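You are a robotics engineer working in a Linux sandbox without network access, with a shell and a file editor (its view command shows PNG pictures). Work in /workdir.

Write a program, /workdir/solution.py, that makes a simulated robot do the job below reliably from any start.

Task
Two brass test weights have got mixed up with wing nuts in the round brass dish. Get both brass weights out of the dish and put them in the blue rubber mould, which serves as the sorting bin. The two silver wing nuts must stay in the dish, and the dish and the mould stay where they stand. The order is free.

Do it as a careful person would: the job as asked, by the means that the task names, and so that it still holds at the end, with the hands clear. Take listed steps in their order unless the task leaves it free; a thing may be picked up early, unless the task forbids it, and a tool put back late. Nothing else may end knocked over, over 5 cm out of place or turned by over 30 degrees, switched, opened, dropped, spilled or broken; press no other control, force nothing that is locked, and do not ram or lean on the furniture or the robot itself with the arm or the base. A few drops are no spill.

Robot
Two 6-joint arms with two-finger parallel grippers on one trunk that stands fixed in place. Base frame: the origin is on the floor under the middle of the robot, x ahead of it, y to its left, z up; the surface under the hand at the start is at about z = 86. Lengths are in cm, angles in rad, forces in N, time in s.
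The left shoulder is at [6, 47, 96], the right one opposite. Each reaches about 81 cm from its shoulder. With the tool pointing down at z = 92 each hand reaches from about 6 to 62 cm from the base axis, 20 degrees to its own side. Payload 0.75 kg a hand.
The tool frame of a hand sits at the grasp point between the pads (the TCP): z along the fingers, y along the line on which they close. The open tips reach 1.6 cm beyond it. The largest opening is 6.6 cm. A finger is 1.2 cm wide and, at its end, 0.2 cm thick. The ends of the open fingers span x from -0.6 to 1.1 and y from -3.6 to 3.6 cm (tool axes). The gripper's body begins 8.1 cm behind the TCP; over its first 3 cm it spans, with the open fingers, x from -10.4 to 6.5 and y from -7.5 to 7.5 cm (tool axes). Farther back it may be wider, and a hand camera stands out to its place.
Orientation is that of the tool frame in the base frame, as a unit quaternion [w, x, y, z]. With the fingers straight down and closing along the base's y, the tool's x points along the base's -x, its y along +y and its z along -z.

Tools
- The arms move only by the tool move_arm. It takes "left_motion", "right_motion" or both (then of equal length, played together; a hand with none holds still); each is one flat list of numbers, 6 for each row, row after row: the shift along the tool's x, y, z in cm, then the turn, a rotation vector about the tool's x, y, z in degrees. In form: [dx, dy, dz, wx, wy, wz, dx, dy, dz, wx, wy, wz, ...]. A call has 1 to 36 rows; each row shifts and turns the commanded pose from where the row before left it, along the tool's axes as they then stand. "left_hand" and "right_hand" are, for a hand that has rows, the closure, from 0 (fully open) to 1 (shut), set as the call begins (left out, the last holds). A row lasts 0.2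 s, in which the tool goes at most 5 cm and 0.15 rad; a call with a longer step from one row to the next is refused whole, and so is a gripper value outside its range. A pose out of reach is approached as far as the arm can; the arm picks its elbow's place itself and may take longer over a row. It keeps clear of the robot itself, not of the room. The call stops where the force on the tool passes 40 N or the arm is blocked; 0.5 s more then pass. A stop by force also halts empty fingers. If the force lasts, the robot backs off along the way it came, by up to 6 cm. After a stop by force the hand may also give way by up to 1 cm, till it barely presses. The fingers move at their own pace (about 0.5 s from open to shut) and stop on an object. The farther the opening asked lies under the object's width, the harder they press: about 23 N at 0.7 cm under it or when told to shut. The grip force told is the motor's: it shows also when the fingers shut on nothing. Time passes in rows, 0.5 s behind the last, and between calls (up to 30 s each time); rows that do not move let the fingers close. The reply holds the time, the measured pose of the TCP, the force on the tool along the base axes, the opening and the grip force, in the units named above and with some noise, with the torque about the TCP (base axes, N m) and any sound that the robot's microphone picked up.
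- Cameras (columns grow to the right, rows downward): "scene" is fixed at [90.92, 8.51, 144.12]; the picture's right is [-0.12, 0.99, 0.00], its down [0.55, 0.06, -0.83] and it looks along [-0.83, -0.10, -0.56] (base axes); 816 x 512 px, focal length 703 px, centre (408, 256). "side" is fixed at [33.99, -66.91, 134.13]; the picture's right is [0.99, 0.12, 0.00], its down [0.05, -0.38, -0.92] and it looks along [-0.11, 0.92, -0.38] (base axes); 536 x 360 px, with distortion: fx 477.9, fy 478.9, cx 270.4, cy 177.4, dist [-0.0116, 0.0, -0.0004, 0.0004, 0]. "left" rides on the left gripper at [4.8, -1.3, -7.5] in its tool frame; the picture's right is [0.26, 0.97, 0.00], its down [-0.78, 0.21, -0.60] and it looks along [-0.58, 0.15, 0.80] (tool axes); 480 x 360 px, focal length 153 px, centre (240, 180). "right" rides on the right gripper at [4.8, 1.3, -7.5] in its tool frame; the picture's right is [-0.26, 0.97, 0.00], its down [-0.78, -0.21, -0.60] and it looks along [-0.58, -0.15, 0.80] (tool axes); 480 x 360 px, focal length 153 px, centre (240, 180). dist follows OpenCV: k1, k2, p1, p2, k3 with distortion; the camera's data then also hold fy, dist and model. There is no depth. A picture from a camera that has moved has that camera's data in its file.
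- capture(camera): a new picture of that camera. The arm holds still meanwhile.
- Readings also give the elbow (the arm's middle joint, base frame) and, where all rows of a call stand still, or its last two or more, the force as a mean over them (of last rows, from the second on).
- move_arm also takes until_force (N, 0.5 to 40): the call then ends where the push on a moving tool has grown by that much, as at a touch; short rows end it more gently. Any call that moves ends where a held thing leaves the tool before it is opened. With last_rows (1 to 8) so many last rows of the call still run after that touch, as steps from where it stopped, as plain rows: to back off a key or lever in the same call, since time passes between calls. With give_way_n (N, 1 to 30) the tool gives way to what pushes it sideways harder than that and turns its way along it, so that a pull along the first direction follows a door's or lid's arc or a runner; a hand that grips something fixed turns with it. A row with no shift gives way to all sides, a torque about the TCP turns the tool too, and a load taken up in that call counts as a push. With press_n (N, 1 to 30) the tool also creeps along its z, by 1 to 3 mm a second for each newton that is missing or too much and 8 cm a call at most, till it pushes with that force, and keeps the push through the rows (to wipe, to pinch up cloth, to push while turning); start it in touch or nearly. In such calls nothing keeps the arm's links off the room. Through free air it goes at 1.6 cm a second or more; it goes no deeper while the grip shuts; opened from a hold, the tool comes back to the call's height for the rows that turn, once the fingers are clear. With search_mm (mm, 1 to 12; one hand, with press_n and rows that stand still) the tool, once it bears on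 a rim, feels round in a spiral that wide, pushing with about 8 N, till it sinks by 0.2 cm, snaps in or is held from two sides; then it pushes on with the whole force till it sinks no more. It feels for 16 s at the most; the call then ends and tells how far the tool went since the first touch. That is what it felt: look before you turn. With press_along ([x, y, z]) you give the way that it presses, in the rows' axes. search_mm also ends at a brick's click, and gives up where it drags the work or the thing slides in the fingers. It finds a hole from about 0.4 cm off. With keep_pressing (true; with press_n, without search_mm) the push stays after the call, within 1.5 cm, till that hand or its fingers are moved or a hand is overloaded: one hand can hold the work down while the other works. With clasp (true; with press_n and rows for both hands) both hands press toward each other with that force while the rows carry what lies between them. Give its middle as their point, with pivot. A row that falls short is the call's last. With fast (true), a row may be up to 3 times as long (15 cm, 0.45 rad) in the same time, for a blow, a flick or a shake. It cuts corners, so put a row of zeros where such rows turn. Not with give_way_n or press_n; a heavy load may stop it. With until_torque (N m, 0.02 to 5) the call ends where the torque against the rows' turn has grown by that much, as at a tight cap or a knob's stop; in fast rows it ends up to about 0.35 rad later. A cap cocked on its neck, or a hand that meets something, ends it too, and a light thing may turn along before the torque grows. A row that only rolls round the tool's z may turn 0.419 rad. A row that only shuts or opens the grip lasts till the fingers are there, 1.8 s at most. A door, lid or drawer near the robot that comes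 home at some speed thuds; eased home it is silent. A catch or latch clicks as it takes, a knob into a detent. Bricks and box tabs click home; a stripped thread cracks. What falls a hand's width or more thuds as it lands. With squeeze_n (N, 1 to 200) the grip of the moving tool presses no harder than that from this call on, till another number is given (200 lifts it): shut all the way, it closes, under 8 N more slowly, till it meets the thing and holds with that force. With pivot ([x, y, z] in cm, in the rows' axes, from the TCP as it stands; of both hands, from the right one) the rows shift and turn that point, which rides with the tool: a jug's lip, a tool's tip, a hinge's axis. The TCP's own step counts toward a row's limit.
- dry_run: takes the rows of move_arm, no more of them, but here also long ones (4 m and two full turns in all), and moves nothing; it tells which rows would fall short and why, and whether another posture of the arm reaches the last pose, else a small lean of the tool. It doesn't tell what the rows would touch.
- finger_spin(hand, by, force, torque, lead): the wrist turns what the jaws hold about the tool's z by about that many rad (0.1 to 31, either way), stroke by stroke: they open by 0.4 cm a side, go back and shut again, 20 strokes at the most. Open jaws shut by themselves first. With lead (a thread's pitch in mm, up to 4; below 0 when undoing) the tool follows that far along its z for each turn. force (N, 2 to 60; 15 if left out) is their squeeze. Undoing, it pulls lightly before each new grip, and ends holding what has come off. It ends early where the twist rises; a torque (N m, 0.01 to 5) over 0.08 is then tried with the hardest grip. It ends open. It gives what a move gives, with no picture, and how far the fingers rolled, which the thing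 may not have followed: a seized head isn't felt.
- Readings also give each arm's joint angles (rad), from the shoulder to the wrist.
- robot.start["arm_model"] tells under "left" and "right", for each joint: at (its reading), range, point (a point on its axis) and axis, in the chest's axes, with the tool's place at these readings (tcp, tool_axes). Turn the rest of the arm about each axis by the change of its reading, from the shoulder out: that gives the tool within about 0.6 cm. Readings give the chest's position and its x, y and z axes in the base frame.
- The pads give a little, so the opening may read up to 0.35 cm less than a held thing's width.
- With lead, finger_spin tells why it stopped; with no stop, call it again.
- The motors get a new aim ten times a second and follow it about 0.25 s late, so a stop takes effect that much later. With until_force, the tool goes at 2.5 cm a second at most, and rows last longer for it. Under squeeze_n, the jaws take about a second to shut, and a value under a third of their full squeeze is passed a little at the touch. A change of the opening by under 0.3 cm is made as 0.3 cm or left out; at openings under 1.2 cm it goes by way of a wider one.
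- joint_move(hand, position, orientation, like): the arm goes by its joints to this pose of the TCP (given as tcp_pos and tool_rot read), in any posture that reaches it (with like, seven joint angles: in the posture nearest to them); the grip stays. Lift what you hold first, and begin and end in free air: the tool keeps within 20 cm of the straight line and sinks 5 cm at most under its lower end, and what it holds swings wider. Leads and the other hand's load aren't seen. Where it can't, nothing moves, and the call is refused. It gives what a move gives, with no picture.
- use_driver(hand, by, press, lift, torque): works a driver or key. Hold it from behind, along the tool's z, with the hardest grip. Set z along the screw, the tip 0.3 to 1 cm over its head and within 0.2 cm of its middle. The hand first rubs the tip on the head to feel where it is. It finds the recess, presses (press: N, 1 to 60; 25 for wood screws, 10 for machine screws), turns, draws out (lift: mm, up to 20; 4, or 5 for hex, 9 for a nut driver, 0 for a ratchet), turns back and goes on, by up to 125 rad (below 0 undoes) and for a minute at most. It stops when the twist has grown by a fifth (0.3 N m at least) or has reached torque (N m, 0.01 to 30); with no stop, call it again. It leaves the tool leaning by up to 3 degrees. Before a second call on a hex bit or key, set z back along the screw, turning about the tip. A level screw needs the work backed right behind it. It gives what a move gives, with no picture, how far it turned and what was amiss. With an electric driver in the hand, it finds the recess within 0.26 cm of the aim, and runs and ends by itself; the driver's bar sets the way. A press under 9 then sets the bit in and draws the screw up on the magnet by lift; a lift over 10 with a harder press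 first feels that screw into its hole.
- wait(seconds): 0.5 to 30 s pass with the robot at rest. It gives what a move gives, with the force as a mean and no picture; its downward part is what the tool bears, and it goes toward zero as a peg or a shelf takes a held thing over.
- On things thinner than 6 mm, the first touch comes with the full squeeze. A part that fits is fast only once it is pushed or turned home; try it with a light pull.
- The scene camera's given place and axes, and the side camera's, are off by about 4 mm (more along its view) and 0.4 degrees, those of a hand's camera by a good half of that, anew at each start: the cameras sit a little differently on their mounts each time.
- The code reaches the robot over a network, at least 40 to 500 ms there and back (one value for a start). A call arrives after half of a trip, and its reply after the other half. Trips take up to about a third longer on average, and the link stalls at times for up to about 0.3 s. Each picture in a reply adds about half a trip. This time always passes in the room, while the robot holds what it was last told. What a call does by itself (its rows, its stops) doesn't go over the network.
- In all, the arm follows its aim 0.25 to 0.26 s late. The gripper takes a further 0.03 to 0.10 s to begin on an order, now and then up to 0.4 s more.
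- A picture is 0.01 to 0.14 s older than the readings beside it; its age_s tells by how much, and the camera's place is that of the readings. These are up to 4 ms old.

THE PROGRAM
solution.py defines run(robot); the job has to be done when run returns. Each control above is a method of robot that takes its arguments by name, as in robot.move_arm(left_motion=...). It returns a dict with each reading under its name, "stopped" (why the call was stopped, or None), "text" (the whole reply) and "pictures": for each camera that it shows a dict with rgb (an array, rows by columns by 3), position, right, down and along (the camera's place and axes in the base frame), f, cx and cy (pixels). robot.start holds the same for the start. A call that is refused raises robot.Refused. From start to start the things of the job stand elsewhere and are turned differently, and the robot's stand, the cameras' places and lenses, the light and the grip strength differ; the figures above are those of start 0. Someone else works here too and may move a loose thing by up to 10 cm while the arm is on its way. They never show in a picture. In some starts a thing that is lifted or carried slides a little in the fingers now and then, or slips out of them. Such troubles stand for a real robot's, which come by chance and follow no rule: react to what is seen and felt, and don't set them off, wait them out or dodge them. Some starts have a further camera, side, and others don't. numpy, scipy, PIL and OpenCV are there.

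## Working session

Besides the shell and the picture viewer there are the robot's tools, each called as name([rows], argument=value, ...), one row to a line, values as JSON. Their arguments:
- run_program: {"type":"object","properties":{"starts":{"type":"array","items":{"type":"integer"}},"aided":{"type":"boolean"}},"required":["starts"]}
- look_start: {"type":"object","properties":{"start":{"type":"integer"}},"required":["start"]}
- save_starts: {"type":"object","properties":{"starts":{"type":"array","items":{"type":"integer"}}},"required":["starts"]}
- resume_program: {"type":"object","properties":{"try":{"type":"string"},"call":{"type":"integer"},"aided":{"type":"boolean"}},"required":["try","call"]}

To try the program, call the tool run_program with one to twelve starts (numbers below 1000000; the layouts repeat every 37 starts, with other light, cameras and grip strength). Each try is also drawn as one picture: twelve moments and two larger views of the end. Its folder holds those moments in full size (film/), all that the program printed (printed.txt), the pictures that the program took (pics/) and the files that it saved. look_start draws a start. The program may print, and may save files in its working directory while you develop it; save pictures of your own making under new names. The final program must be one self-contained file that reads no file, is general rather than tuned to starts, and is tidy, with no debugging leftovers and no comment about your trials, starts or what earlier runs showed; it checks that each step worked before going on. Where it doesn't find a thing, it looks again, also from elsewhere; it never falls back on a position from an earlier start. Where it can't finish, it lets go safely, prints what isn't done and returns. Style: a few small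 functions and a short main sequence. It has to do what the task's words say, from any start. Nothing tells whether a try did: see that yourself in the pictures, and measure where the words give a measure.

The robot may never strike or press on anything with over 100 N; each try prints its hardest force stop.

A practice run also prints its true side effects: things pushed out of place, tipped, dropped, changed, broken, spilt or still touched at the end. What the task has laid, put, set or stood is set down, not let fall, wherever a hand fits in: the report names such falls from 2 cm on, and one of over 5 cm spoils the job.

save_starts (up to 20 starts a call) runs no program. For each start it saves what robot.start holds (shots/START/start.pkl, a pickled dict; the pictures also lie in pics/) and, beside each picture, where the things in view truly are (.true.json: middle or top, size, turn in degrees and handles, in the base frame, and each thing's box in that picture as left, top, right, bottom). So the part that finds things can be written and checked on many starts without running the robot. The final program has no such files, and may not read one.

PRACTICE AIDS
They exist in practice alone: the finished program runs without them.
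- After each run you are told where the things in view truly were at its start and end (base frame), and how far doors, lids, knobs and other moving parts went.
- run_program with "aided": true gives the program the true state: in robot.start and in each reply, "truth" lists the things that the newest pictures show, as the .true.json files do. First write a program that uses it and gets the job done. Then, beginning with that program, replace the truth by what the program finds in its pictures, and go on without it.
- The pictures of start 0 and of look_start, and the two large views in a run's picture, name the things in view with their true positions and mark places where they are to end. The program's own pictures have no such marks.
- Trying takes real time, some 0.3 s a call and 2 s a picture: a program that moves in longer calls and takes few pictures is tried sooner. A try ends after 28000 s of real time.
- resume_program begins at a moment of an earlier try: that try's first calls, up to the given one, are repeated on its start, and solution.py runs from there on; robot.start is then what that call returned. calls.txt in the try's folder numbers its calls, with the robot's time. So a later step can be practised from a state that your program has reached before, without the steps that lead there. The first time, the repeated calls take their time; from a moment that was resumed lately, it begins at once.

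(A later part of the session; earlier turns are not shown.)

run_program(starts=[44,39,47,69,50,51,52,53,54,55])

```text
start 44: the program ran to its end; ended at 337 s after 198 calls; force stops 0; side effects: none; picture: runs/023_start44/film.png
truly, at the start (base frame, cm): middle test weight middle [66.1, -18.6, 88.0], turned -2.0 degrees; soap mould middle [62.3, -0.3, 88.5], turned -169.0 degrees; large test weight middle [61.0, -22.3, 88.2], turned -2.0 degrees; diesel injector middle [49.1, 18.2, 92.5], turned -2.0 degrees; diesel injector middle [49.3, 22.2, 92.5], turned -2.0 degrees; diesel injector middle [49.4, 26.2, 92.5], turned -2.0 degrees; injector rack middle [49.3, 24.2, 88.0], turned -2.0 degrees; workshop rag middle [44.7, -42.3, 86.1], its own corners [[37.1, -51.3, 86.1], [51.8, -51.4, 86.1], [52.0, -33.7, 86.1], [37.3, -33.7, 86.2]], 100% lying open; diesel injector middle [49.6, 30.2, 92.5], turned -2.0 degrees; wing nut middle [61.1, -17.8, 87.2], turned -2.0 degrees; brass dish middle [63.5, -20.5, 88.9], turned -2.0 degrees; wing nut middle [65.9, -23.1, 87.2], turned -2.0 degrees
truly, at the end (base frame, cm): middle test weight middle [63.3, -0.5, 87.6], turned 158.0 degrees; soap mould middle [62.3, -0.3, 88.5], turned -169.0 degrees; large test weight middle [60.2, 0.7, 87.8], turned 122.0 degrees; diesel injector middle [49.6, 30.2, 92.5], turned -2.0 degrees; diesel injector middle [49.4, 26.2, 92.5], turned -2.0 degrees; diesel injector middle [49.3, 22.2, 92.5], turned -2.0 degrees; workshop rag middle [44.7, -42.3, 86.1], its own corners [[37.1, -51.3, 86.1], [51.8, -51.4, 86.1], [52.0, -33.7, 86.1], [37.3, -33.7, 86.2]], 100% lying open; diesel injector middle [49.1, 18.2, 92.5], turned -2.0 degrees; injector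 rack middle [49.3, 24.2, 88.0], turned -2.0 degrees; rusty pipe nipple middle [49.2, 44.0, 87.3], turned 88.0 degrees; vice crank middle [28.6, -65.0, 94.3], turned to 0.0 degrees (shut 0.0, open 360.0); rusty coach bolt middle [48.9, 49.7, 86.9], turned 88.0 degrees; bench vice jaw middle [39.9, -65.5, 94.3], slid to 0.0 (shut 0.0, open 5.6); rusty hinge strap middle [49.7, 56.2, 86.4], turned 88.0 degrees; blow booth door middle [65.5, -45.7, 97.7], turned to 0.0 degrees (shut 0.0, open 105.0); wing nut middle [60.6, -18.1, 87.2], turned -1.0 degrees
truly, parts that move: vice crank turns from 0 (shut) to 360 (open) degrees: 0 at the start, 0 to 0 on the way, 0 at the end; bench vice jaw slides from 0 (shut) to 56 (open) mm: 0 at the start, 0 to 0 on the way, 0 at the end; blow booth door turns from 0 (shut) to 105 (open) degrees: 0 at the start, 0 to 0 on the way, 0 at the end; battery charger switch turns from 0 (shut) to 70 (open) degrees: -0 at the start, -0 to -0 on the way, -0 at the end; blow booth air valve turns from 0 (shut) to 90 (open) degrees: 0 at the start, 0 to 0 on the way, 0 at the end; injector tester pump lever turns from 0 (shut) to 40 (open) degrees: -0 at the start, -0 to -0 on the way, -0 at the end; pressure pipe union turns from 0 (shut) to 85 (open) degrees: 85 at the start, 85 to 85 on the way, 85 at the end; gauge valve turns from 0 (shut) to 90 (open) degrees: 0 at the start, 0 to 0 on the way, 0 at the end
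Looking again: the weight slipped out.
Looking again: the weight slipped out.
Looking again: the weight slipped out.
Looking again: no arm can turn the wing nut back.
Both weights are in the mould.

start 39: the program ran to its end; ended at 97 s after 69 calls; force stops 0; side effects: none; picture: runs/023_start39/film.png
truly, at the start (base frame, cm): middle test weight middle [57.1, -6.6, 88.0], turned 3.0 degrees; soap mould middle [43.8, 5.6, 88.5], turned 30.0 degrees; large test weight middle [52.2, -10.8, 88.2], turned 3.0 degrees; diesel injector middle [43.4, 28.8, 92.5], turned 3.0 degrees; diesel injector middle [43.2, 32.8, 92.5], turned 3.0 degrees; workshop rag middle [44.4, -31.9, 86.1], its own corners [[37.6, -41.6, 86.1], [52.3, -40.3, 86.1], [51.0, -22.6, 86.1], [36.3, -24.0, 86.2]], 100% lying open; diesel injector middle [43.0, 36.8, 92.5], turned 3.0 degrees; injector rack middle [43.1, 34.8, 88.0], turned 3.0 degrees; diesel injector middle [42.8, 40.8, 92.5], turned 3.0 degrees; wing nut middle [52.0, -6.3, 87.2], turned 3.0 degrees; brass dish middle [54.7, -8.7, 88.9], turned 3.0 degrees; wing nut middle [57.3, -11.1, 87.2], turned 3.0 degrees; vice crank middle [30.4, -55.9, 94.3], turned to 0.0 degrees (shut 0.0, open 360.0); blow booth door middle [65.5, -33.4, 97.7], turned to 0.0 degrees (shut 0.0, open 105.0); bench vice jaw middle [41.8, -55.4, 94.3], slid to 0.0 (shut 0.0, open 5.6)
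truly, at the end (base frame, cm): middle test weight middle [42.8, 6.8, 88.1], turned 82.0 degrees; soap mould middle [43.8, 5.6, 88.5], turned 30.0 degrees; large test weight middle [41.2, 3.6, 88.3], turned 31.0 degrees; diesel injector middle [43.2, 32.8, 92.5], turned 3.0 degrees; diesel injector middle [43.0, 36.8, 92.5], turned 3.0 degrees; diesel injector middle [43.4, 28.8, 92.5], turned 3.0 degrees; diesel injector middle [42.8, 40.8, 92.5], turned 3.0 degrees; vice crank middle [30.4, -55.9, 94.3], turned to 0.0 degrees (shut 0.0, open 360.0); injector rack middle [43.1, 34.8, 88.0], turned 3.0 degrees; workshop rag middle [44.4, -31.9, 86.1], its own corners [[37.6, -41.6, 86.1], [52.3, -40.3, 86.1], [51.0, -22.6, 86.1], [36.3, -24.0, 86.2]], 100% lying open; bench vice jaw middle [41.8, -55.4, 94.3], slid to 0.0 (shut 0.0, open 5.6); rusty pipe nipple middle [41.2, 54.5, 87.3], turned 93.0 degrees; rusty coach bolt middle [40.3, 60.2, 86.9], turned 93.0 degrees; blow booth door middle [65.5, -33.4, 97.7], turned to 0.0 degrees (shut 0.0, open 105.0); rusty hinge strap middle [40.6, 66.7, 86.4], turned 93.0 degrees; wing nut middle [52.0, -6.3, 87.2], turned 3.0 degrees
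truly, parts that move: vice crank turns from 0 (shut) to 360 (open) degrees: 0 at the start, 0 to 0 on the way, 0 at the end; blow booth door turns from 0 (shut) to 105 (open) degrees: 0 at the start, 0 to 0 on the way, 0 at the end; bench vice jaw slides from 0 (shut) to 56 (open) mm: 0 at the start, 0 to 0 on the way, 0 at the end; battery charger switch turns from 0 (shut) to 70 (open) degrees: -0 at the start, -0 to -0 on the way, -0 at the end; injector tester pump lever turns from 0 (shut) to 40 (open) degrees: -0 at the start, -0 to -0 on the way, -0 at the end
Both weights are in the mould.

start 47: the program ran to its end; ended at 153 s after 81 calls; force stops 3, the hardest at 40 N; side effects: none; picture: runs/023_start47/film.png
truly, at the start (base frame, cm): middle test weight middle [64.2, -5.1, 88.0], turned 5.0 degrees; soap mould middle [53.9, 6.6, 88.5], turned 172.0 degrees; large test weight middle [59.6, -9.6, 88.2], turned 5.0 degrees; diesel injector middle [42.2, 29.0, 92.5], turned 5.0 degrees; workshop rag middle [46.0, -31.6, 86.1], its own corners [[39.7, -41.6, 86.1], [54.3, -39.6, 86.1], [52.1, -22.0, 86.1], [37.5, -24.0, 86.2]], 100% lying open; diesel injector middle [41.8, 33.0, 92.5], turned 5.0 degrees; diesel injector middle [41.4, 37.0, 92.5], turned 5.0 degrees; wing nut middle [59.2, -5.1, 87.2], turned 5.0 degrees; injector rack middle [41.6, 35.0, 88.0], turned 5.0 degrees; brass dish middle [61.9, -7.3, 88.9], turned 5.0 degrees; diesel injector middle [41.1, 40.9, 92.5], turned 5.0 degrees; blow booth door middle [67.1, -32.1, 97.7], turned to 0.0 degrees (shut 0.0, open 105.0); wing nut middle [64.6, -9.6, 87.2], turned 5.0 degrees; vice crank middle [33.1, -56.2, 94.3], turned to 0.0 degrees (shut 0.0,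 open 360.0); bench vice jaw middle [44.4, -55.2, 94.3], slid to 0.0 (shut 0.0, open 5.6); battery charger switch middle [70.5, -6.5, 90.5], turned to -0.0 degrees (shut 0.0, open 70.0)
truly, at the end (base frame, cm): middle test weight middle [52.3, 8.1, 88.1], turned 51.0 degrees; soap mould middle [53.9, 6.6, 88.5], turned 172.0 degrees; large test weight middle [50.1, 6.2, 88.3], turned 35.0 degrees; diesel injector middle [41.8, 33.0, 92.5], turned 5.0 degrees; diesel injector middle [41.4, 37.0, 92.5], turned 5.0 degrees; diesel injector middle [42.2, 29.0, 92.5], turned 5.0 degrees; diesel injector middle [41.1, 40.9, 92.5], turned 5.0 degrees; injector rack middle [41.6, 35.0, 88.0], turned 5.0 degrees; vice crank middle [33.1, -56.2, 94.3], turned to 0.0 degrees (shut 0.0, open 360.0); workshop rag middle [46.0, -31.6, 86.1], its own corners [[39.7, -41.6, 86.1], [54.3, -39.6, 86.1], [52.1, -22.0, 86.1], [37.5, -24.0, 86.2]], 100% lying open; bench vice jaw middle [44.4, -55.2, 94.3], slid to 0.0 (shut 0.0, open 5.6); rusty pipe nipple middle [38.8, 54.6, 87.3], turned 95.0 degrees; rusty coach bolt middle [37.7, 60.2, 86.9], turned 95.0 degrees; rusty hinge strap middle [37.7, 66.7, 86.4], turned 95.0 degrees; blow booth door middle [67.1, -32.1, 97.7], turned to 0.0 degrees (shut 0.0, open 105.0)
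truly, parts that move: blow booth door turns from 0 (shut) to 105 (open) degrees: 0 at the start, 0 to 0 on the way, 0 at the end; vice crank turns from 0 (shut) to 360 (open) degrees: 0 at the start, 0 to 0 on the way, 0 at the end; bench vice jaw slides from 0 (shut) to 56 (open) mm: 0 at the start, 0 to 0 on the way, 0 at the end; battery charger switch turns from 0 (shut) to 70 (open) degrees: -0 at the start, -0 to -0 on the way, -0 at the end; injector tester pump lever turns from 0 (shut) to 40 (open) degrees: -0 at the start, -0 to -0 on the way, -0 at the end; pressure pipe union turns from 0 (shut) to 85 (open) degrees: 85 at the start, 85 to 85 on the way, 85 at the end; gauge valve turns from 0 (shut) to 90 (open) degrees: 0 at the start, 0 to 0 on the way, 0 at the end
Both weights are in the mould.

start 69: the program ran to its end; ended at 407 s after 217 calls; force stops 1, the hardest at 40 N; side effects: brass sieve was pushed out of place; picture: runs/023_start69/film.png
truly, at the start (base frame, cm): middle test weight middle [63.3, -5.1, 88.0], turned 5.0 degrees; soap mould middle [49.9, 10.9, 88.5], turned -43.0 degrees; large test weight middle [58.7, -9.5, 88.2], turned 5.0 degrees; vice crank middle [32.4, -56.1, 94.3], turned to 0.0 degrees (shut 0.0, open 360.0); bench vice jaw middle [43.7, -55.1, 94.3], slid to 0.0 (shut 0.0, open 5.6); mounting block middle [47.4, -78.8, 87.5], turned 19.0 degrees; diesel generator fuel cock middle [26.7, -79.1, 82.0], turned to -0.0 degrees (shut 0.0, open 90.0); diesel generator tank lid middle [13.4, -91.5, 94.7], turned to -0.0 degrees (shut 0.0, open 100.0); diesel injector middle [41.7, 29.1, 92.5], turned 5.0 degrees; mounting block middle [55.4, -78.1, 87.5], turned 12.0 degrees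; diesel injector middle [41.3, 33.1, 92.5], turned 5.0 degrees; diesel injector middle [40.9, 37.1, 92.5], turned 5.0 degrees; injector rack middle [41.1, 35.1, 88.0], turned 5.0 degrees; diesel generator ignition switch middle [17.1, -65.5, 69.5], turned to 0.0 degrees (shut 0.0, open 70.0); brass union middle [64.6, -91.3, 90.2], turned 5.0 degrees; pillar drill switch middle [68.5, -62.9, 131.0], turned to 0.0 degrees (shut 0.0, open 70.0)
truly, at the end (base frame, cm): middle test weight middle [51.9, 9.6, 88.1], turned 46.0 degrees; soap mould middle [49.9, 10.9, 88.5], turned -43.0 degrees; large test weight middle [48.9, 11.5, 87.8], turned -36.0 degrees; diesel injector middle [41.3, 33.1, 92.5], turned 5.0 degrees; diesel injector middle [41.7, 29.1, 92.5], turned 5.0 degrees; injector rack middle [41.1, 35.1, 88.0], turned 5.0 degrees; vice crank middle [32.4, -56.1, 94.3], turned to 0.0 degrees (shut 0.0, open 360.0); workshop rag middle [45.3, -31.5, 86.1], its own corners [[39.0, -41.4, 86.1], [53.6, -39.5, 86.1], [51.4, -22.0, 86.1], [36.8, -23.9, 86.2]], 100% lying open; bench vice jaw middle [43.7, -55.1, 94.3], slid to 0.0 (shut 0.0, open 5.6); blow booth door middle [66.4, -32.1, 97.7], turned to 0.0 degrees (shut 0.0, open 105.0); injector tester pump lever middle [68.0, 29.5, 109.9], turned to -0.0 degrees (shut 0.0, open 40.0); wing nut middle [55.9, -10.1, 87.2], turned 9.0 degrees
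truly, parts that move: vice crank turns from 0 (shut) to 360 (open) degrees: 0 at the start, 0 to 0 on the way, 0 at the end; bench vice jaw slides from 0 (shut) to 56 (open) mm: 0 at the start, 0 to 0 on the way, 0 at the end; diesel generator fuel cock turns from 0 (shut) to 90 (open) degrees: -0 at the start, -0 to -0 on the way, -0 at the end; diesel generator tank lid turns from 0 (shut) to 100 (open) degrees: -0 at the start, -0 to -0 on the way, -0 at the end; diesel generator ignition switch turns from 0 (shut) to 70 (open) degrees: 0 at the start, 0 to 0 on the way, 0 at the end; pillar drill switch turns from 0 (shut) to 70 (open) degrees: 0 at the start, 0 to 0 on the way, 0 at the end; blow booth door turns from 0 (shut) to 105 (open) degrees: 0 at the start, 0 to 0 on the way, 0 at the end; injector tester pump lever turns from 0 (shut) to 40 (open) degrees: -0 at the start, -0 to -0 on the way, -0 at the end
Looking again: the weight slipped out.
Looking again: the weight slipped out.
Looking again: the fingers did not get round the weight.
Looking again: the weight slipped out.
Both weights are in the mould.

start 50: the program ran to its end; ended at 352 s after 194 calls; force stops 0; side effects: none; picture: runs/023_start50/film.png
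truly, at the start (base frame, cm): middle test weight middle [62.5, -15.7, 88.0], turned -6.0 degrees; soap mould middle [47.4, 0.6, 88.5], turned 61.0 degrees; large test weight middle [57.1, -19.2, 88.2], turned -6.0 degrees; diesel injector middle [50.3, 21.6, 92.5], turned -6.0 degrees; diesel injector middle [50.7, 25.6, 92.5], turned -6.0 degrees; workshop rag middle [42.7, -38.6, 86.1], its own corners [[34.6, -47.2, 86.1], [49.3, -48.0, 86.1], [50.5, -30.3, 86.1], [35.8, -29.5, 86.2]], 100% lying open; wing nut middle [57.6, -14.7, 87.2], turned -6.0 degrees; diesel injector middle [51.1, 29.6, 92.5], turned -6.0 degrees; brass dish middle [59.8, -17.5, 88.9], turned -6.0 degrees; injector rack middle [50.9, 27.6, 88.0], turned -6.0 degrees; diesel injector middle [51.5, 33.6, 92.5], turned -6.0 degrees; wing nut middle [62.0, -20.2, 87.2], turned -6.0 degrees; blow booth door middle [63.3, -43.1, 97.7], turned to 0.0 degrees (shut 0.0, open 105.0)
truly, at the end (base frame, cm): middle test weight middle [48.3, -0.5, 88.1], turned -17.0 degrees; soap mould middle [48.0, 1.8, 88.5], turned 56.0 degrees; large test weight middle [43.6, -7.0, 87.3], turned 61.0 degrees; workshop rag middle [42.7, -38.6, 86.1], its own corners [[34.6, -47.2, 86.1], [49.3, -48.0, 86.1], [50.5, -30.3, 86.1], [35.8, -29.5, 86.2]], 100% lying open; vice crank middle [25.4, -60.3, 94.3], turned to 0.0 degrees (shut 0.0, open 360.0); bench vice jaw middle [36.7, -61.4, 94.3], slid to 0.0 (shut 0.0, open 5.6); diesel injector middle [51.1, 29.6, 92.5], turned -6.0 degrees; diesel injector middle [51.5, 33.6, 92.5], turned -6.0 degrees; diesel injector middle [50.7, 25.6, 92.5], turned -6.0 degrees; diesel injector middle [50.3, 21.6, 92.5], turned -6.0 degrees; injector rack middle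 [50.9, 27.6, 88.0], turned -6.0 degrees; rusty pipe nipple middle [51.8, 47.4, 87.3], turned 84.0 degrees; blow booth door middle [63.3, -43.1, 97.7], turned to 0.0 degrees (shut 0.0, open 105.0); rusty coach bolt middle [51.8, 53.2, 86.9], turned 85.0 degrees; brass dish middle [59.8, -17.5, 88.9], turned -6.0 degrees; wing nut middle [57.6, -14.7, 87.2], turned -6.0 degrees
truly, parts that move: blow booth door turns from 0 (shut) to 105 (open) degrees: 0 at the start, 0 to 0 on the way, 0 at the end; vice crank turns from 0 (shut) to 360 (open) degrees: 0 at the start, 0 to 0 on the way, 0 at the end; bench vice jaw slides from 0 (shut) to 56 (open) mm: 0 at the start, 0 to 0 on the way, 0 at the end; battery charger switch turns from 0 (shut) to 70 (open) degrees: -0 at the start, -0 to -0 on the way, -0 at the end; injector tester pump lever turns from 0 (shut) to 40 (open) degrees: -0 at the start, -0 to -0 on the way, -0 at the end
Looking again: the weight slipped out.
Looking again: the small weight is no longer where it was.
Looking again: the fingers did not get round the weight.
Looking again: the right arm is held up.
Looking again: the right arm is held up.
Looking again: the right arm is held up.
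Looking again: the right arm is held up.
Looking again: the right arm is held up.
Looking again: the right arm is held up.
Looking again: the right arm is held up.
Looking again: the right arm is held up.
Looking again: the right arm is held up.
Looking again: the right arm is held up.
Looking again: the right arm is held up.
Looking again: the right arm is held up.
Looking again: the right arm is held up.
Looking again: the right arm is held up.
Looking again: the right arm is held up.
Looking again: the right arm is held up.
Looking again: the right arm is held up.
Not seen in the mould: the small weight.
Not seen lying in the dish as before: a wing nut.

start 51: the program ran to its end; ended at 129 s after 84 calls; force stops 0; side effects: none; picture: runs/023_start51/film.png
truly, at the start (base frame, cm): middle test weight middle [41.3, -12.9, 88.0], turned -2.0 degrees; soap mould middle [36.7, 3.2, 88.5], turned -155.0 degrees; large test weight middle [36.2, -16.7, 88.2], turned -2.0 degrees; wing nut middle [36.4, -12.2, 87.2], turned -2.0 degrees; brass dish middle [38.8, -14.8, 88.9], turned -2.0 degrees; diesel injector middle [45.4, 23.0, 92.5], turned -2.0 degrees; wing nut middle [41.2, -17.4, 87.2], turned -2.0 degrees; diesel injector middle [45.5, 27.0, 92.5], turned -2.0 degrees; workshop rag middle [41.3, -37.6, 86.1], its own corners [[33.8, -46.6, 86.1], [48.5, -46.6, 86.1], [48.6, -28.9, 86.1], [33.9, -29.0, 86.2]], 100% lying open; diesel injector middle [45.7, 31.0, 92.5], turned -2.0 degrees; injector rack middle [45.6, 29.0, 88.0], turned -2.0 degrees; diesel injector middle [45.8, 35.0, 92.5], turned -2.0 degrees; blow booth door middle [62.2, -40.9, 97.7], turned to 0.0 degrees (shut 0.0, open 105.0); vice crank middle [25.3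, -60.3, 94.3], turned to 0.0 degrees (shut 0.0, open 360.0)
truly, at the end (base frame, cm): middle test weight middle [39.2, 4.1, 88.1], turned -4.0 degrees; soap mould middle [36.7, 3.2, 88.5], turned -155.0 degrees; large test weight middle [35.4, 2.0, 88.3], turned 97.0 degrees; diesel injector middle [45.7, 31.0, 92.5], turned -2.0 degrees; diesel injector middle [45.8, 35.0, 92.5], turned -2.0 degrees; diesel injector middle [45.5, 27.0, 92.5], turned -2.0 degrees; diesel injector middle [45.4, 23.0, 92.5], turned -2.0 degrees; workshop rag middle [41.3, -37.6, 86.1], its own corners [[33.8, -46.6, 86.1], [48.5, -46.6, 86.1], [48.6, -28.9, 86.1], [33.9, -29.0, 86.2]], 100% lying open; injector rack middle [45.6, 29.0, 88.0], turned -2.0 degrees; vice crank middle [25.3, -60.3, 94.3], turned to 0.0 degrees (shut 0.0, open 360.0); brass dish middle [38.8, -14.8, 88.9], turned -2.0 degrees; wing nut middle [41.2, -17.4, 87.2], turned -2.0 degrees; wing nut middle [36.4, -12.2, 87.2], turned -2.0 degrees; rusty pipe nipple middle [45.4, 48.8, 87.3], turned 88.0 degrees; bench vice jaw middle [36.7, -60.8, 94.3], slid to 0.0 (shut 0.0, open 5.6); rusty coach bolt middle [45.0, 54.5, 86.9], turned 88.0 degrees
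truly, parts that move: blow booth door turns from 0 (shut) to 105 (open) degrees: 0 at the start, 0 to 0 on the way, 0 at the end; vice crank turns from 0 (shut) to 360 (open) degrees: 0 at the start, 0 to 0 on the way, 0 at the end; bench vice jaw slides from 0 (shut) to 56 (open) mm: 0 at the start, 0 to 0 on the way, 0 at the end; battery charger switch turns from 0 (shut) to 70 (open) degrees: -0 at the start, -0 to -0 on the way, -0 at the end; injector tester pump lever turns from 0 (shut) to 40 (open) degrees: -0 at the start, -0 to -0 on the way, -0 at the end
Looking again: the small weight is no longer where it was.
Both weights are in the mould.

start 52: the program ran to its end; ended at 174 s after 98 calls; force stops 0; side effects: none; picture: runs/023_start52/film.png
truly, at the start (base frame, cm): middle test weight middle [57.7, -6.6, 88.0], turned 3.0 degrees; soap mould middle [49.1, 7.8, 88.5], turned 75.0 degrees; large test weight middle [52.9, -10.8, 88.2], turned 3.0 degrees; vice crank middle [35.4, -55.8, 94.3], turned to 0.0 degrees (shut 0.0, open 360.0); diesel generator fuel cock middle [28.9, -78.6, 82.0], turned to -0.0 degrees (shut 0.0, open 90.0); diesel generator tank lid middle [15.1, -90.5, 94.7], turned to -0.0 degrees (shut 0.0, open 100.0); bench vice jaw middle [46.8, -55.2, 94.3], slid to 0.0 (shut 0.0, open 5.6); mounting block middle [49.6, -79.1, 87.5], turned 17.0 degrees; diesel injector middle [47.8, 28.9, 92.5], turned 3.0 degrees; mounting block middle [57.6, -78.7, 87.5], turned 10.0 degrees; diesel injector middle [47.6, 32.9, 92.5], turned 3.0 degrees; wing nut middle [52.7, -6.3, 87.2], turned 3.0 degrees; brass dish middle [55.3, -8.7, 88.9], turned 3.0 degrees; diesel injector middle [47.4, 36.9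, 92.5], turned 3.0 degrees; injector rack middle [47.5, 34.9, 88.0], turned 3.0 degrees; diesel generator ignition switch middle [19.8, -64.7, 69.5], turned to 0.0 degrees (shut 0.0, open 70.0)
truly, at the end (base frame, cm): middle test weight middle [48.9, 5.1, 88.1], turned 7.0 degrees; soap mould middle [49.1, 7.8, 88.5], turned 75.0 degrees; large test weight middle [49.8, 8.6, 88.3], turned 52.0 degrees; diesel injector middle [47.6, 32.9, 92.5], turned 3.0 degrees; diesel injector middle [47.4, 36.9, 92.5], turned 3.0 degrees; diesel injector middle [47.8, 28.9, 92.5], turned 3.0 degrees; diesel injector middle [47.2, 40.9, 92.5], turned 3.0 degrees; vice crank middle [35.4, -55.8, 94.3], turned to 0.0 degrees (shut 0.0, open 360.0); injector rack middle [47.5, 34.9, 88.0], turned 3.0 degrees; workshop rag middle [49.3, -31.7, 86.1], its own corners [[42.5, -41.4, 86.1], [57.2, -40.0, 86.1], [55.7, -22.4, 86.1], [41.0, -23.8, 86.2]], 100% lying open; bench vice jaw middle [46.8, -55.2, 94.3], slid to 0.0 (shut 0.0, open 5.6); rusty pipe nipple middle [45.4, 54.6, 87.3], turned 93.0 degrees; rusty coach bolt middle [44.6, 60.3, 86.9], turned 93.0 degrees; wing nut middle [52.7, -6.3, 87.2], turned 3.0 degrees; brass dish middle [55.3, -8.7, 88.9], turned 3.0 degrees; rusty hinge strap middle [44.8, 66.8, 86.4], turned 93.0 degrees
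truly, parts that move: vice crank turns from 0 (shut) to 360 (open) degrees: 0 at the start, 0 to 0 on the way, 0 at the end; diesel generator fuel cock turns from 0 (shut) to 90 (open) degrees: -0 at the start, -0 to -0 on the way, -0 at the end; diesel generator tank lid turns from 0 (shut) to 100 (open) degrees: -0 at the start, -0 to -0 on the way, -0 at the end; bench vice jaw slides from 0 (shut) to 56 (open) mm: 0 at the start, 0 to 0 on the way, 0 at the end; diesel generator ignition switch turns from 0 (shut) to 70 (open) degrees: 0 at the start, 0 to 0 on the way, 0 at the end; battery charger switch turns from 0 (shut) to 70 (open) degrees: -0 at the start, -0 to -0 on the way, -0 at the end; blow booth door turns from 0 (shut) to 105 (open) degrees: 0 at the start, 0 to 0 on the way, 0 at the end; injector tester pump lever turns from 0 (shut) to 40 (open) degrees: -0 at the start, -0 to -0 on the way, -0 at the end
Looking again: the grip missed the weight.
Both weights are in the mould.

start 53: the program ran to its end; ended at 224 s after 133 calls; force stops 0; side effects: none; picture: runs/023_start53/film.png
truly, at the start (base frame, cm): middle test weight middle [58.7, -5.5, 88.0], turned 2.0 degrees; soap mould middle [47.3, 19.3, 88.5], turned 9.0 degrees; large test weight middle [53.9, -9.8, 88.2], turned 2.0 degrees; diesel injector middle [48.7, 30.1, 92.5], turned 2.0 degrees; diesel injector middle [48.5, 34.1, 92.5], turned 2.0 degrees; diesel injector middle [48.3, 38.1, 92.5], turned 2.0 degrees; injector rack middle [48.4, 36.1, 88.0], turned 2.0 degrees; diesel injector middle [48.2, 42.0, 92.5], turned 2.0 degrees; wing nut middle [53.7, -5.3, 87.2], turned 2.0 degrees; brass dish middle [56.3, -7.6, 88.9], turned 2.0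 degrees; workshop rag middle [49.5, -30.6, 86.1], its own corners [[42.7, -40.3, 86.1], [57.4, -39.0, 86.1], [56.1, -21.4, 86.1], [41.4, -22.7, 86.2]], 100% lying open; wing nut middle [58.9, -10.0, 87.2], turned 2.0 degrees
truly, at the end (base frame, cm): middle test weight middle [49.1, 20.7, 88.1], turned 6.0 degrees; soap mould middle [47.3, 19.3, 88.5], turned 9.0 degrees; large test weight middle [46.1, 18.0, 88.3], turned 20.0 degrees; vice crank middle [35.4, -54.6, 94.3], turned to 0.0 degrees (shut 0.0, open 360.0); diesel injector middle [48.5, 34.1, 92.5], turned 2.0 degrees; diesel injector middle [48.3, 38.1, 92.5], turned 2.0 degrees; diesel injector middle [48.7, 30.1, 92.5], turned 2.0 degrees; diesel injector middle [48.2, 42.0, 92.5], turned 2.0 degrees; injector rack middle [48.4, 36.1, 88.0], turned 2.0 degrees; workshop rag middle [49.5, -30.6, 86.1], its own corners [[42.7, -40.3, 86.1], [57.4, -39.0, 86.1], [56.1, -21.4, 86.1], [41.4, -22.7, 86.2]], 100% lying open; bench vice jaw middle [46.7, -54.1, 94.3], slid to 0.0 (shut 0.0, open 5.6); rusty pipe nipple middle [46.6, 55.8, 87.3], turned 92.0 degrees; rusty coach bolt middle [45.8, 61.5, 86.9], turned 93.0 degrees
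truly, parts that move: vice crank turns from 0 (shut) to 360 (open) degrees: 0 at the start, 0 to 0 on the way, 0 at the end; bench vice jaw slides from 0 (shut) to 56 (open) mm: 0 at the start, 0 to 0 on the way, 0 at the end; battery charger switch turns from 0 (shut) to 70 (open) degrees: -0 at the start, -0 to -0 on the way, -0 at the end; blow booth door turns from 0 (shut) to 105 (open) degrees: 0 at the start, 0 to 0 on the way, 0 at the end; injector tester pump lever turns from 0 (shut) to 40 (open) degrees: -0 at the start, -0 to -0 on the way, -0 at the end; pressure pipe union turns from 0 (shut) to 85 (open) degrees: 85 at the start, 85 to 85 on the way, 85 at the end
Both weights are in the mould.

start 54: the program ran to its end; ended at 119 s after 70 calls; force stops 0; side effects: none; picture: runs/023_start54/film.png
truly, at the start (base frame, cm): middle test weight middle [58.8, -15.3, 88.0], turned -2.0 degrees; soap mould middle [49.5, 6.2, 88.5], turned -60.0 degrees; large test weight middle [53.7, -19.1, 88.2], turned -2.0 degrees; workshop rag middle [43.5, -39.3, 86.1], its own corners [[35.9, -48.4, 86.1], [50.6, -48.3, 86.1], [50.8, -30.7, 86.1], [36.0, -30.7, 86.2]], 100% lying open; diesel injector middle [47.7, 21.2, 92.5], turned -2.0 degrees; wing nut middle [53.9, -14.6, 87.2], turned -2.0 degrees; brass dish middle [56.3, -17.2, 88.9], turned -2.0 degrees; diesel injector middle [47.8, 25.2, 92.5], turned -2.0 degrees; wing nut middle [58.7, -19.7, 87.2], turned -2.0 degrees; diesel injector middle [48.0, 29.2, 92.5], turned -2.0 degrees; injector rack middle [47.9, 27.2, 88.0], turned -2.0 degrees; blow booth door middle [64.3, -42.7, 97.7], turned to 0.0 degrees (shut 0.0, open 105.0); diesel injector middle [48.1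, 33.2, 92.5], turned -2.0 degrees; battery charger switch middle [71.1, -17.7, 90.5], turned to -0.0 degrees (shut 0.0, open 70.0); vice crank middle [27.5, -62.1, 94.3], turned to 0.0 degrees (shut 0.0, open 360.0); bench vice jaw middle [38.8, -62.5, 94.3], slid to 0.0 (shut 0.0, open 5.6)
truly, at the end (base frame, cm): middle test weight middle [50.5, 8.0, 88.1], turned 28.0 degrees; soap mould middle [49.5, 6.2, 88.5], turned -60.0 degrees; large test weight middle [51.0, 3.2, 88.3], turned 29.0 degrees; diesel injector middle [48.1, 33.2, 92.5], turned -2.0 degrees; diesel injector middle [48.0, 29.2, 92.5], turned -2.0 degrees; diesel injector middle [47.8, 25.2, 92.5], turned -2.0 degrees; workshop rag middle [43.5, -39.3, 86.1], its own corners [[35.9, -48.4, 86.1], [50.6, -48.3, 86.1], [50.8, -30.7, 86.1], [36.0, -30.7, 86.2]], 100% lying open; diesel injector middle [47.7, 21.2, 92.5], turned -2.0 degrees; vice crank middle [27.5, -62.1, 94.3], turned to 0.0 degrees (shut 0.0, open 360.0); injector rack middle [47.9, 27.2, 88.0], turned -2.0 degrees; rusty pipe nipple middle [47.7, 47.0, 87.3], turned 88.0 degrees; bench vice jaw middle [38.8, -62.5, 94.3], slid to 0.0 (shut 0.0, open 5.6); rusty coach bolt middle [47.3, 52.8, 86.9], turned 88.0 degrees; wing nut middle [53.9, -14.6, 87.2], turned -2.0 degrees; brass dish middle [56.3, -17.2, 88.9], turned -2.0 degrees; rusty hinge strap middle [48.1, 59.2, 86.4], turned 88.0 degrees
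truly, parts that move: blow booth door turns from 0 (shut) to 105 (open) degrees: 0 at the start, 0 to 0 on the way, 0 at the end; battery charger switch turns from 0 (shut) to 70 (open) degrees: -0 at the start, -0 to -0 on the way, -0 at the end; vice crank turns from 0 (shut) to 360 (open) degrees: 0 at the start, 0 to 0 on the way, 0 at the end; bench vice jaw slides from 0 (shut) to 56 (open) mm: 0 at the start, 0 to 0 on the way, 0 at the end; injector tester pump lever turns from 0 (shut) to 40 (open) degrees: -0 at the start, -0 to -0 on the way, -0 at the end; pressure pipe union turns from 0 (shut) to 85 (open) degrees: 85 at the start, 85 to 85 on the way, 85 at the end
Both weights are in the mould.

start 55: the program ran to its end; ended at 182 s after 125 calls; force stops 0; side effects: none; picture: runs/023_start55/film.png
truly, at the start (base frame, cm): middle test weight middle [40.3, -11.4, 88.0], turned -3.0 degrees; soap mould middle [38.3, 1.2, 88.5], turned -30.0 degrees; large test weight middle [35.1, -15.2, 88.2], turned -3.0 degrees; brass dish middle [37.7, -13.3, 88.9], turned -3.0 degrees; wing nut middle [35.3, -10.7, 87.2], turned -3.0 degrees; wing nut middle [40.1, -15.9, 87.2], turned -3.0 degrees; diesel injector middle [45.7, 24.4, 92.5], turned -3.0 degrees; workshop rag middle [41.1, -36.1, 86.1], its own corners [[33.4, -45.1, 86.1], [48.1, -45.2, 86.1], [48.4, -27.5, 86.1], [33.7, -27.5, 86.2]], 100% lying open; diesel injector middle [45.9, 28.4, 92.5], turned -3.0 degrees; diesel injector middle [46.1, 32.4, 92.5], turned -3.0 degrees; injector rack middle [46.0, 30.4, 88.0], turned -3.0 degrees; diesel injector middle [46.3, 36.4, 92.5], turned -3.0 degrees; blow booth door middle [61.8, -39.6, 97.7], turned to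 0.0 degrees (shut 0.0, open 105.0); vice crank middle [24.8, -58.7, 94.3], turned to 0.0 degrees (shut 0.0, open 360.0); bench vice jaw middle [36.2, -59.3, 94.3], slid to 0.0 (shut 0.0, open 5.6); battery charger switch middle [68.8, -14.8, 90.5], turned to -0.0 degrees (shut 0.0, open 70.0)
truly, at the end (base frame, cm): middle test weight middle [39.5, -0.7, 87.6], turned -30.0 degrees; soap mould middle [38.3, 1.2, 88.5], turned -30.0 degrees; large test weight middle [36.5, 1.5, 88.3], turned 37.0 degrees; diesel injector middle [46.1, 32.4, 92.5], turned -3.0 degrees; diesel injector middle [45.9, 28.4, 92.5], turned -3.0 degrees; diesel injector middle [46.3, 36.4, 92.5], turned -3.0 degrees; diesel injector middle [45.7, 24.4, 92.5], turned -3.0 degrees; workshop rag middle [41.1, -36.1, 86.1], its own corners [[33.4, -45.1, 86.1], [48.1, -45.2, 86.1], [48.4, -27.5, 86.1], [33.7, -27.5, 86.2]], 100% lying open; vice crank middle [24.8, -58.7, 94.3], turned to 0.0 degrees (shut 0.0, open 360.0); injector rack middle [46.0, 30.4, 88.0], turned -3.0 degrees; wing nut middle [39.5, -17.2, 87.2], turned -17.0 degrees; bench vice jaw middle [36.2, -59.3, 94.3], slid to 0.0 (shut 0.0, open 5.6); brass dish middle [37.7, -13.3, 88.9], turned -3.0 degrees; wing nut middle [35.4, -10.7, 87.2], turned -3.0 degrees; rusty pipe nipple middle [45.9, 50.2, 87.3], turned 87.0 degrees; rusty coach bolt middle [45.6, 55.9, 86.9], turned 87.0 degrees
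truly, parts that move: blow booth door turns from 0 (shut) to 105 (open) degrees: 0 at the start, 0 to 0 on the way, 0 at the end; vice crank turns from 0 (shut) to 360 (open) degrees: 0 at the start, 0 to 0 on the way, 0 at the end; bench vice jaw slides from 0 (shut) to 56 (open) mm: 0 at the start, 0 to 0 on the way, 0 at the end; battery charger switch turns from 0 (shut) to 70 (open) degrees: -0 at the start, -0 to -0 on the way, -0 at the end; injector tester pump lever turns from 0 (shut) to 40 (open) degrees: -0 at the start, -0 to -0 on the way, -0 at the end
Looking again: the weight slipped out.
Looking again: the small weight is no longer where it was.
Both weights are in the mould.
```

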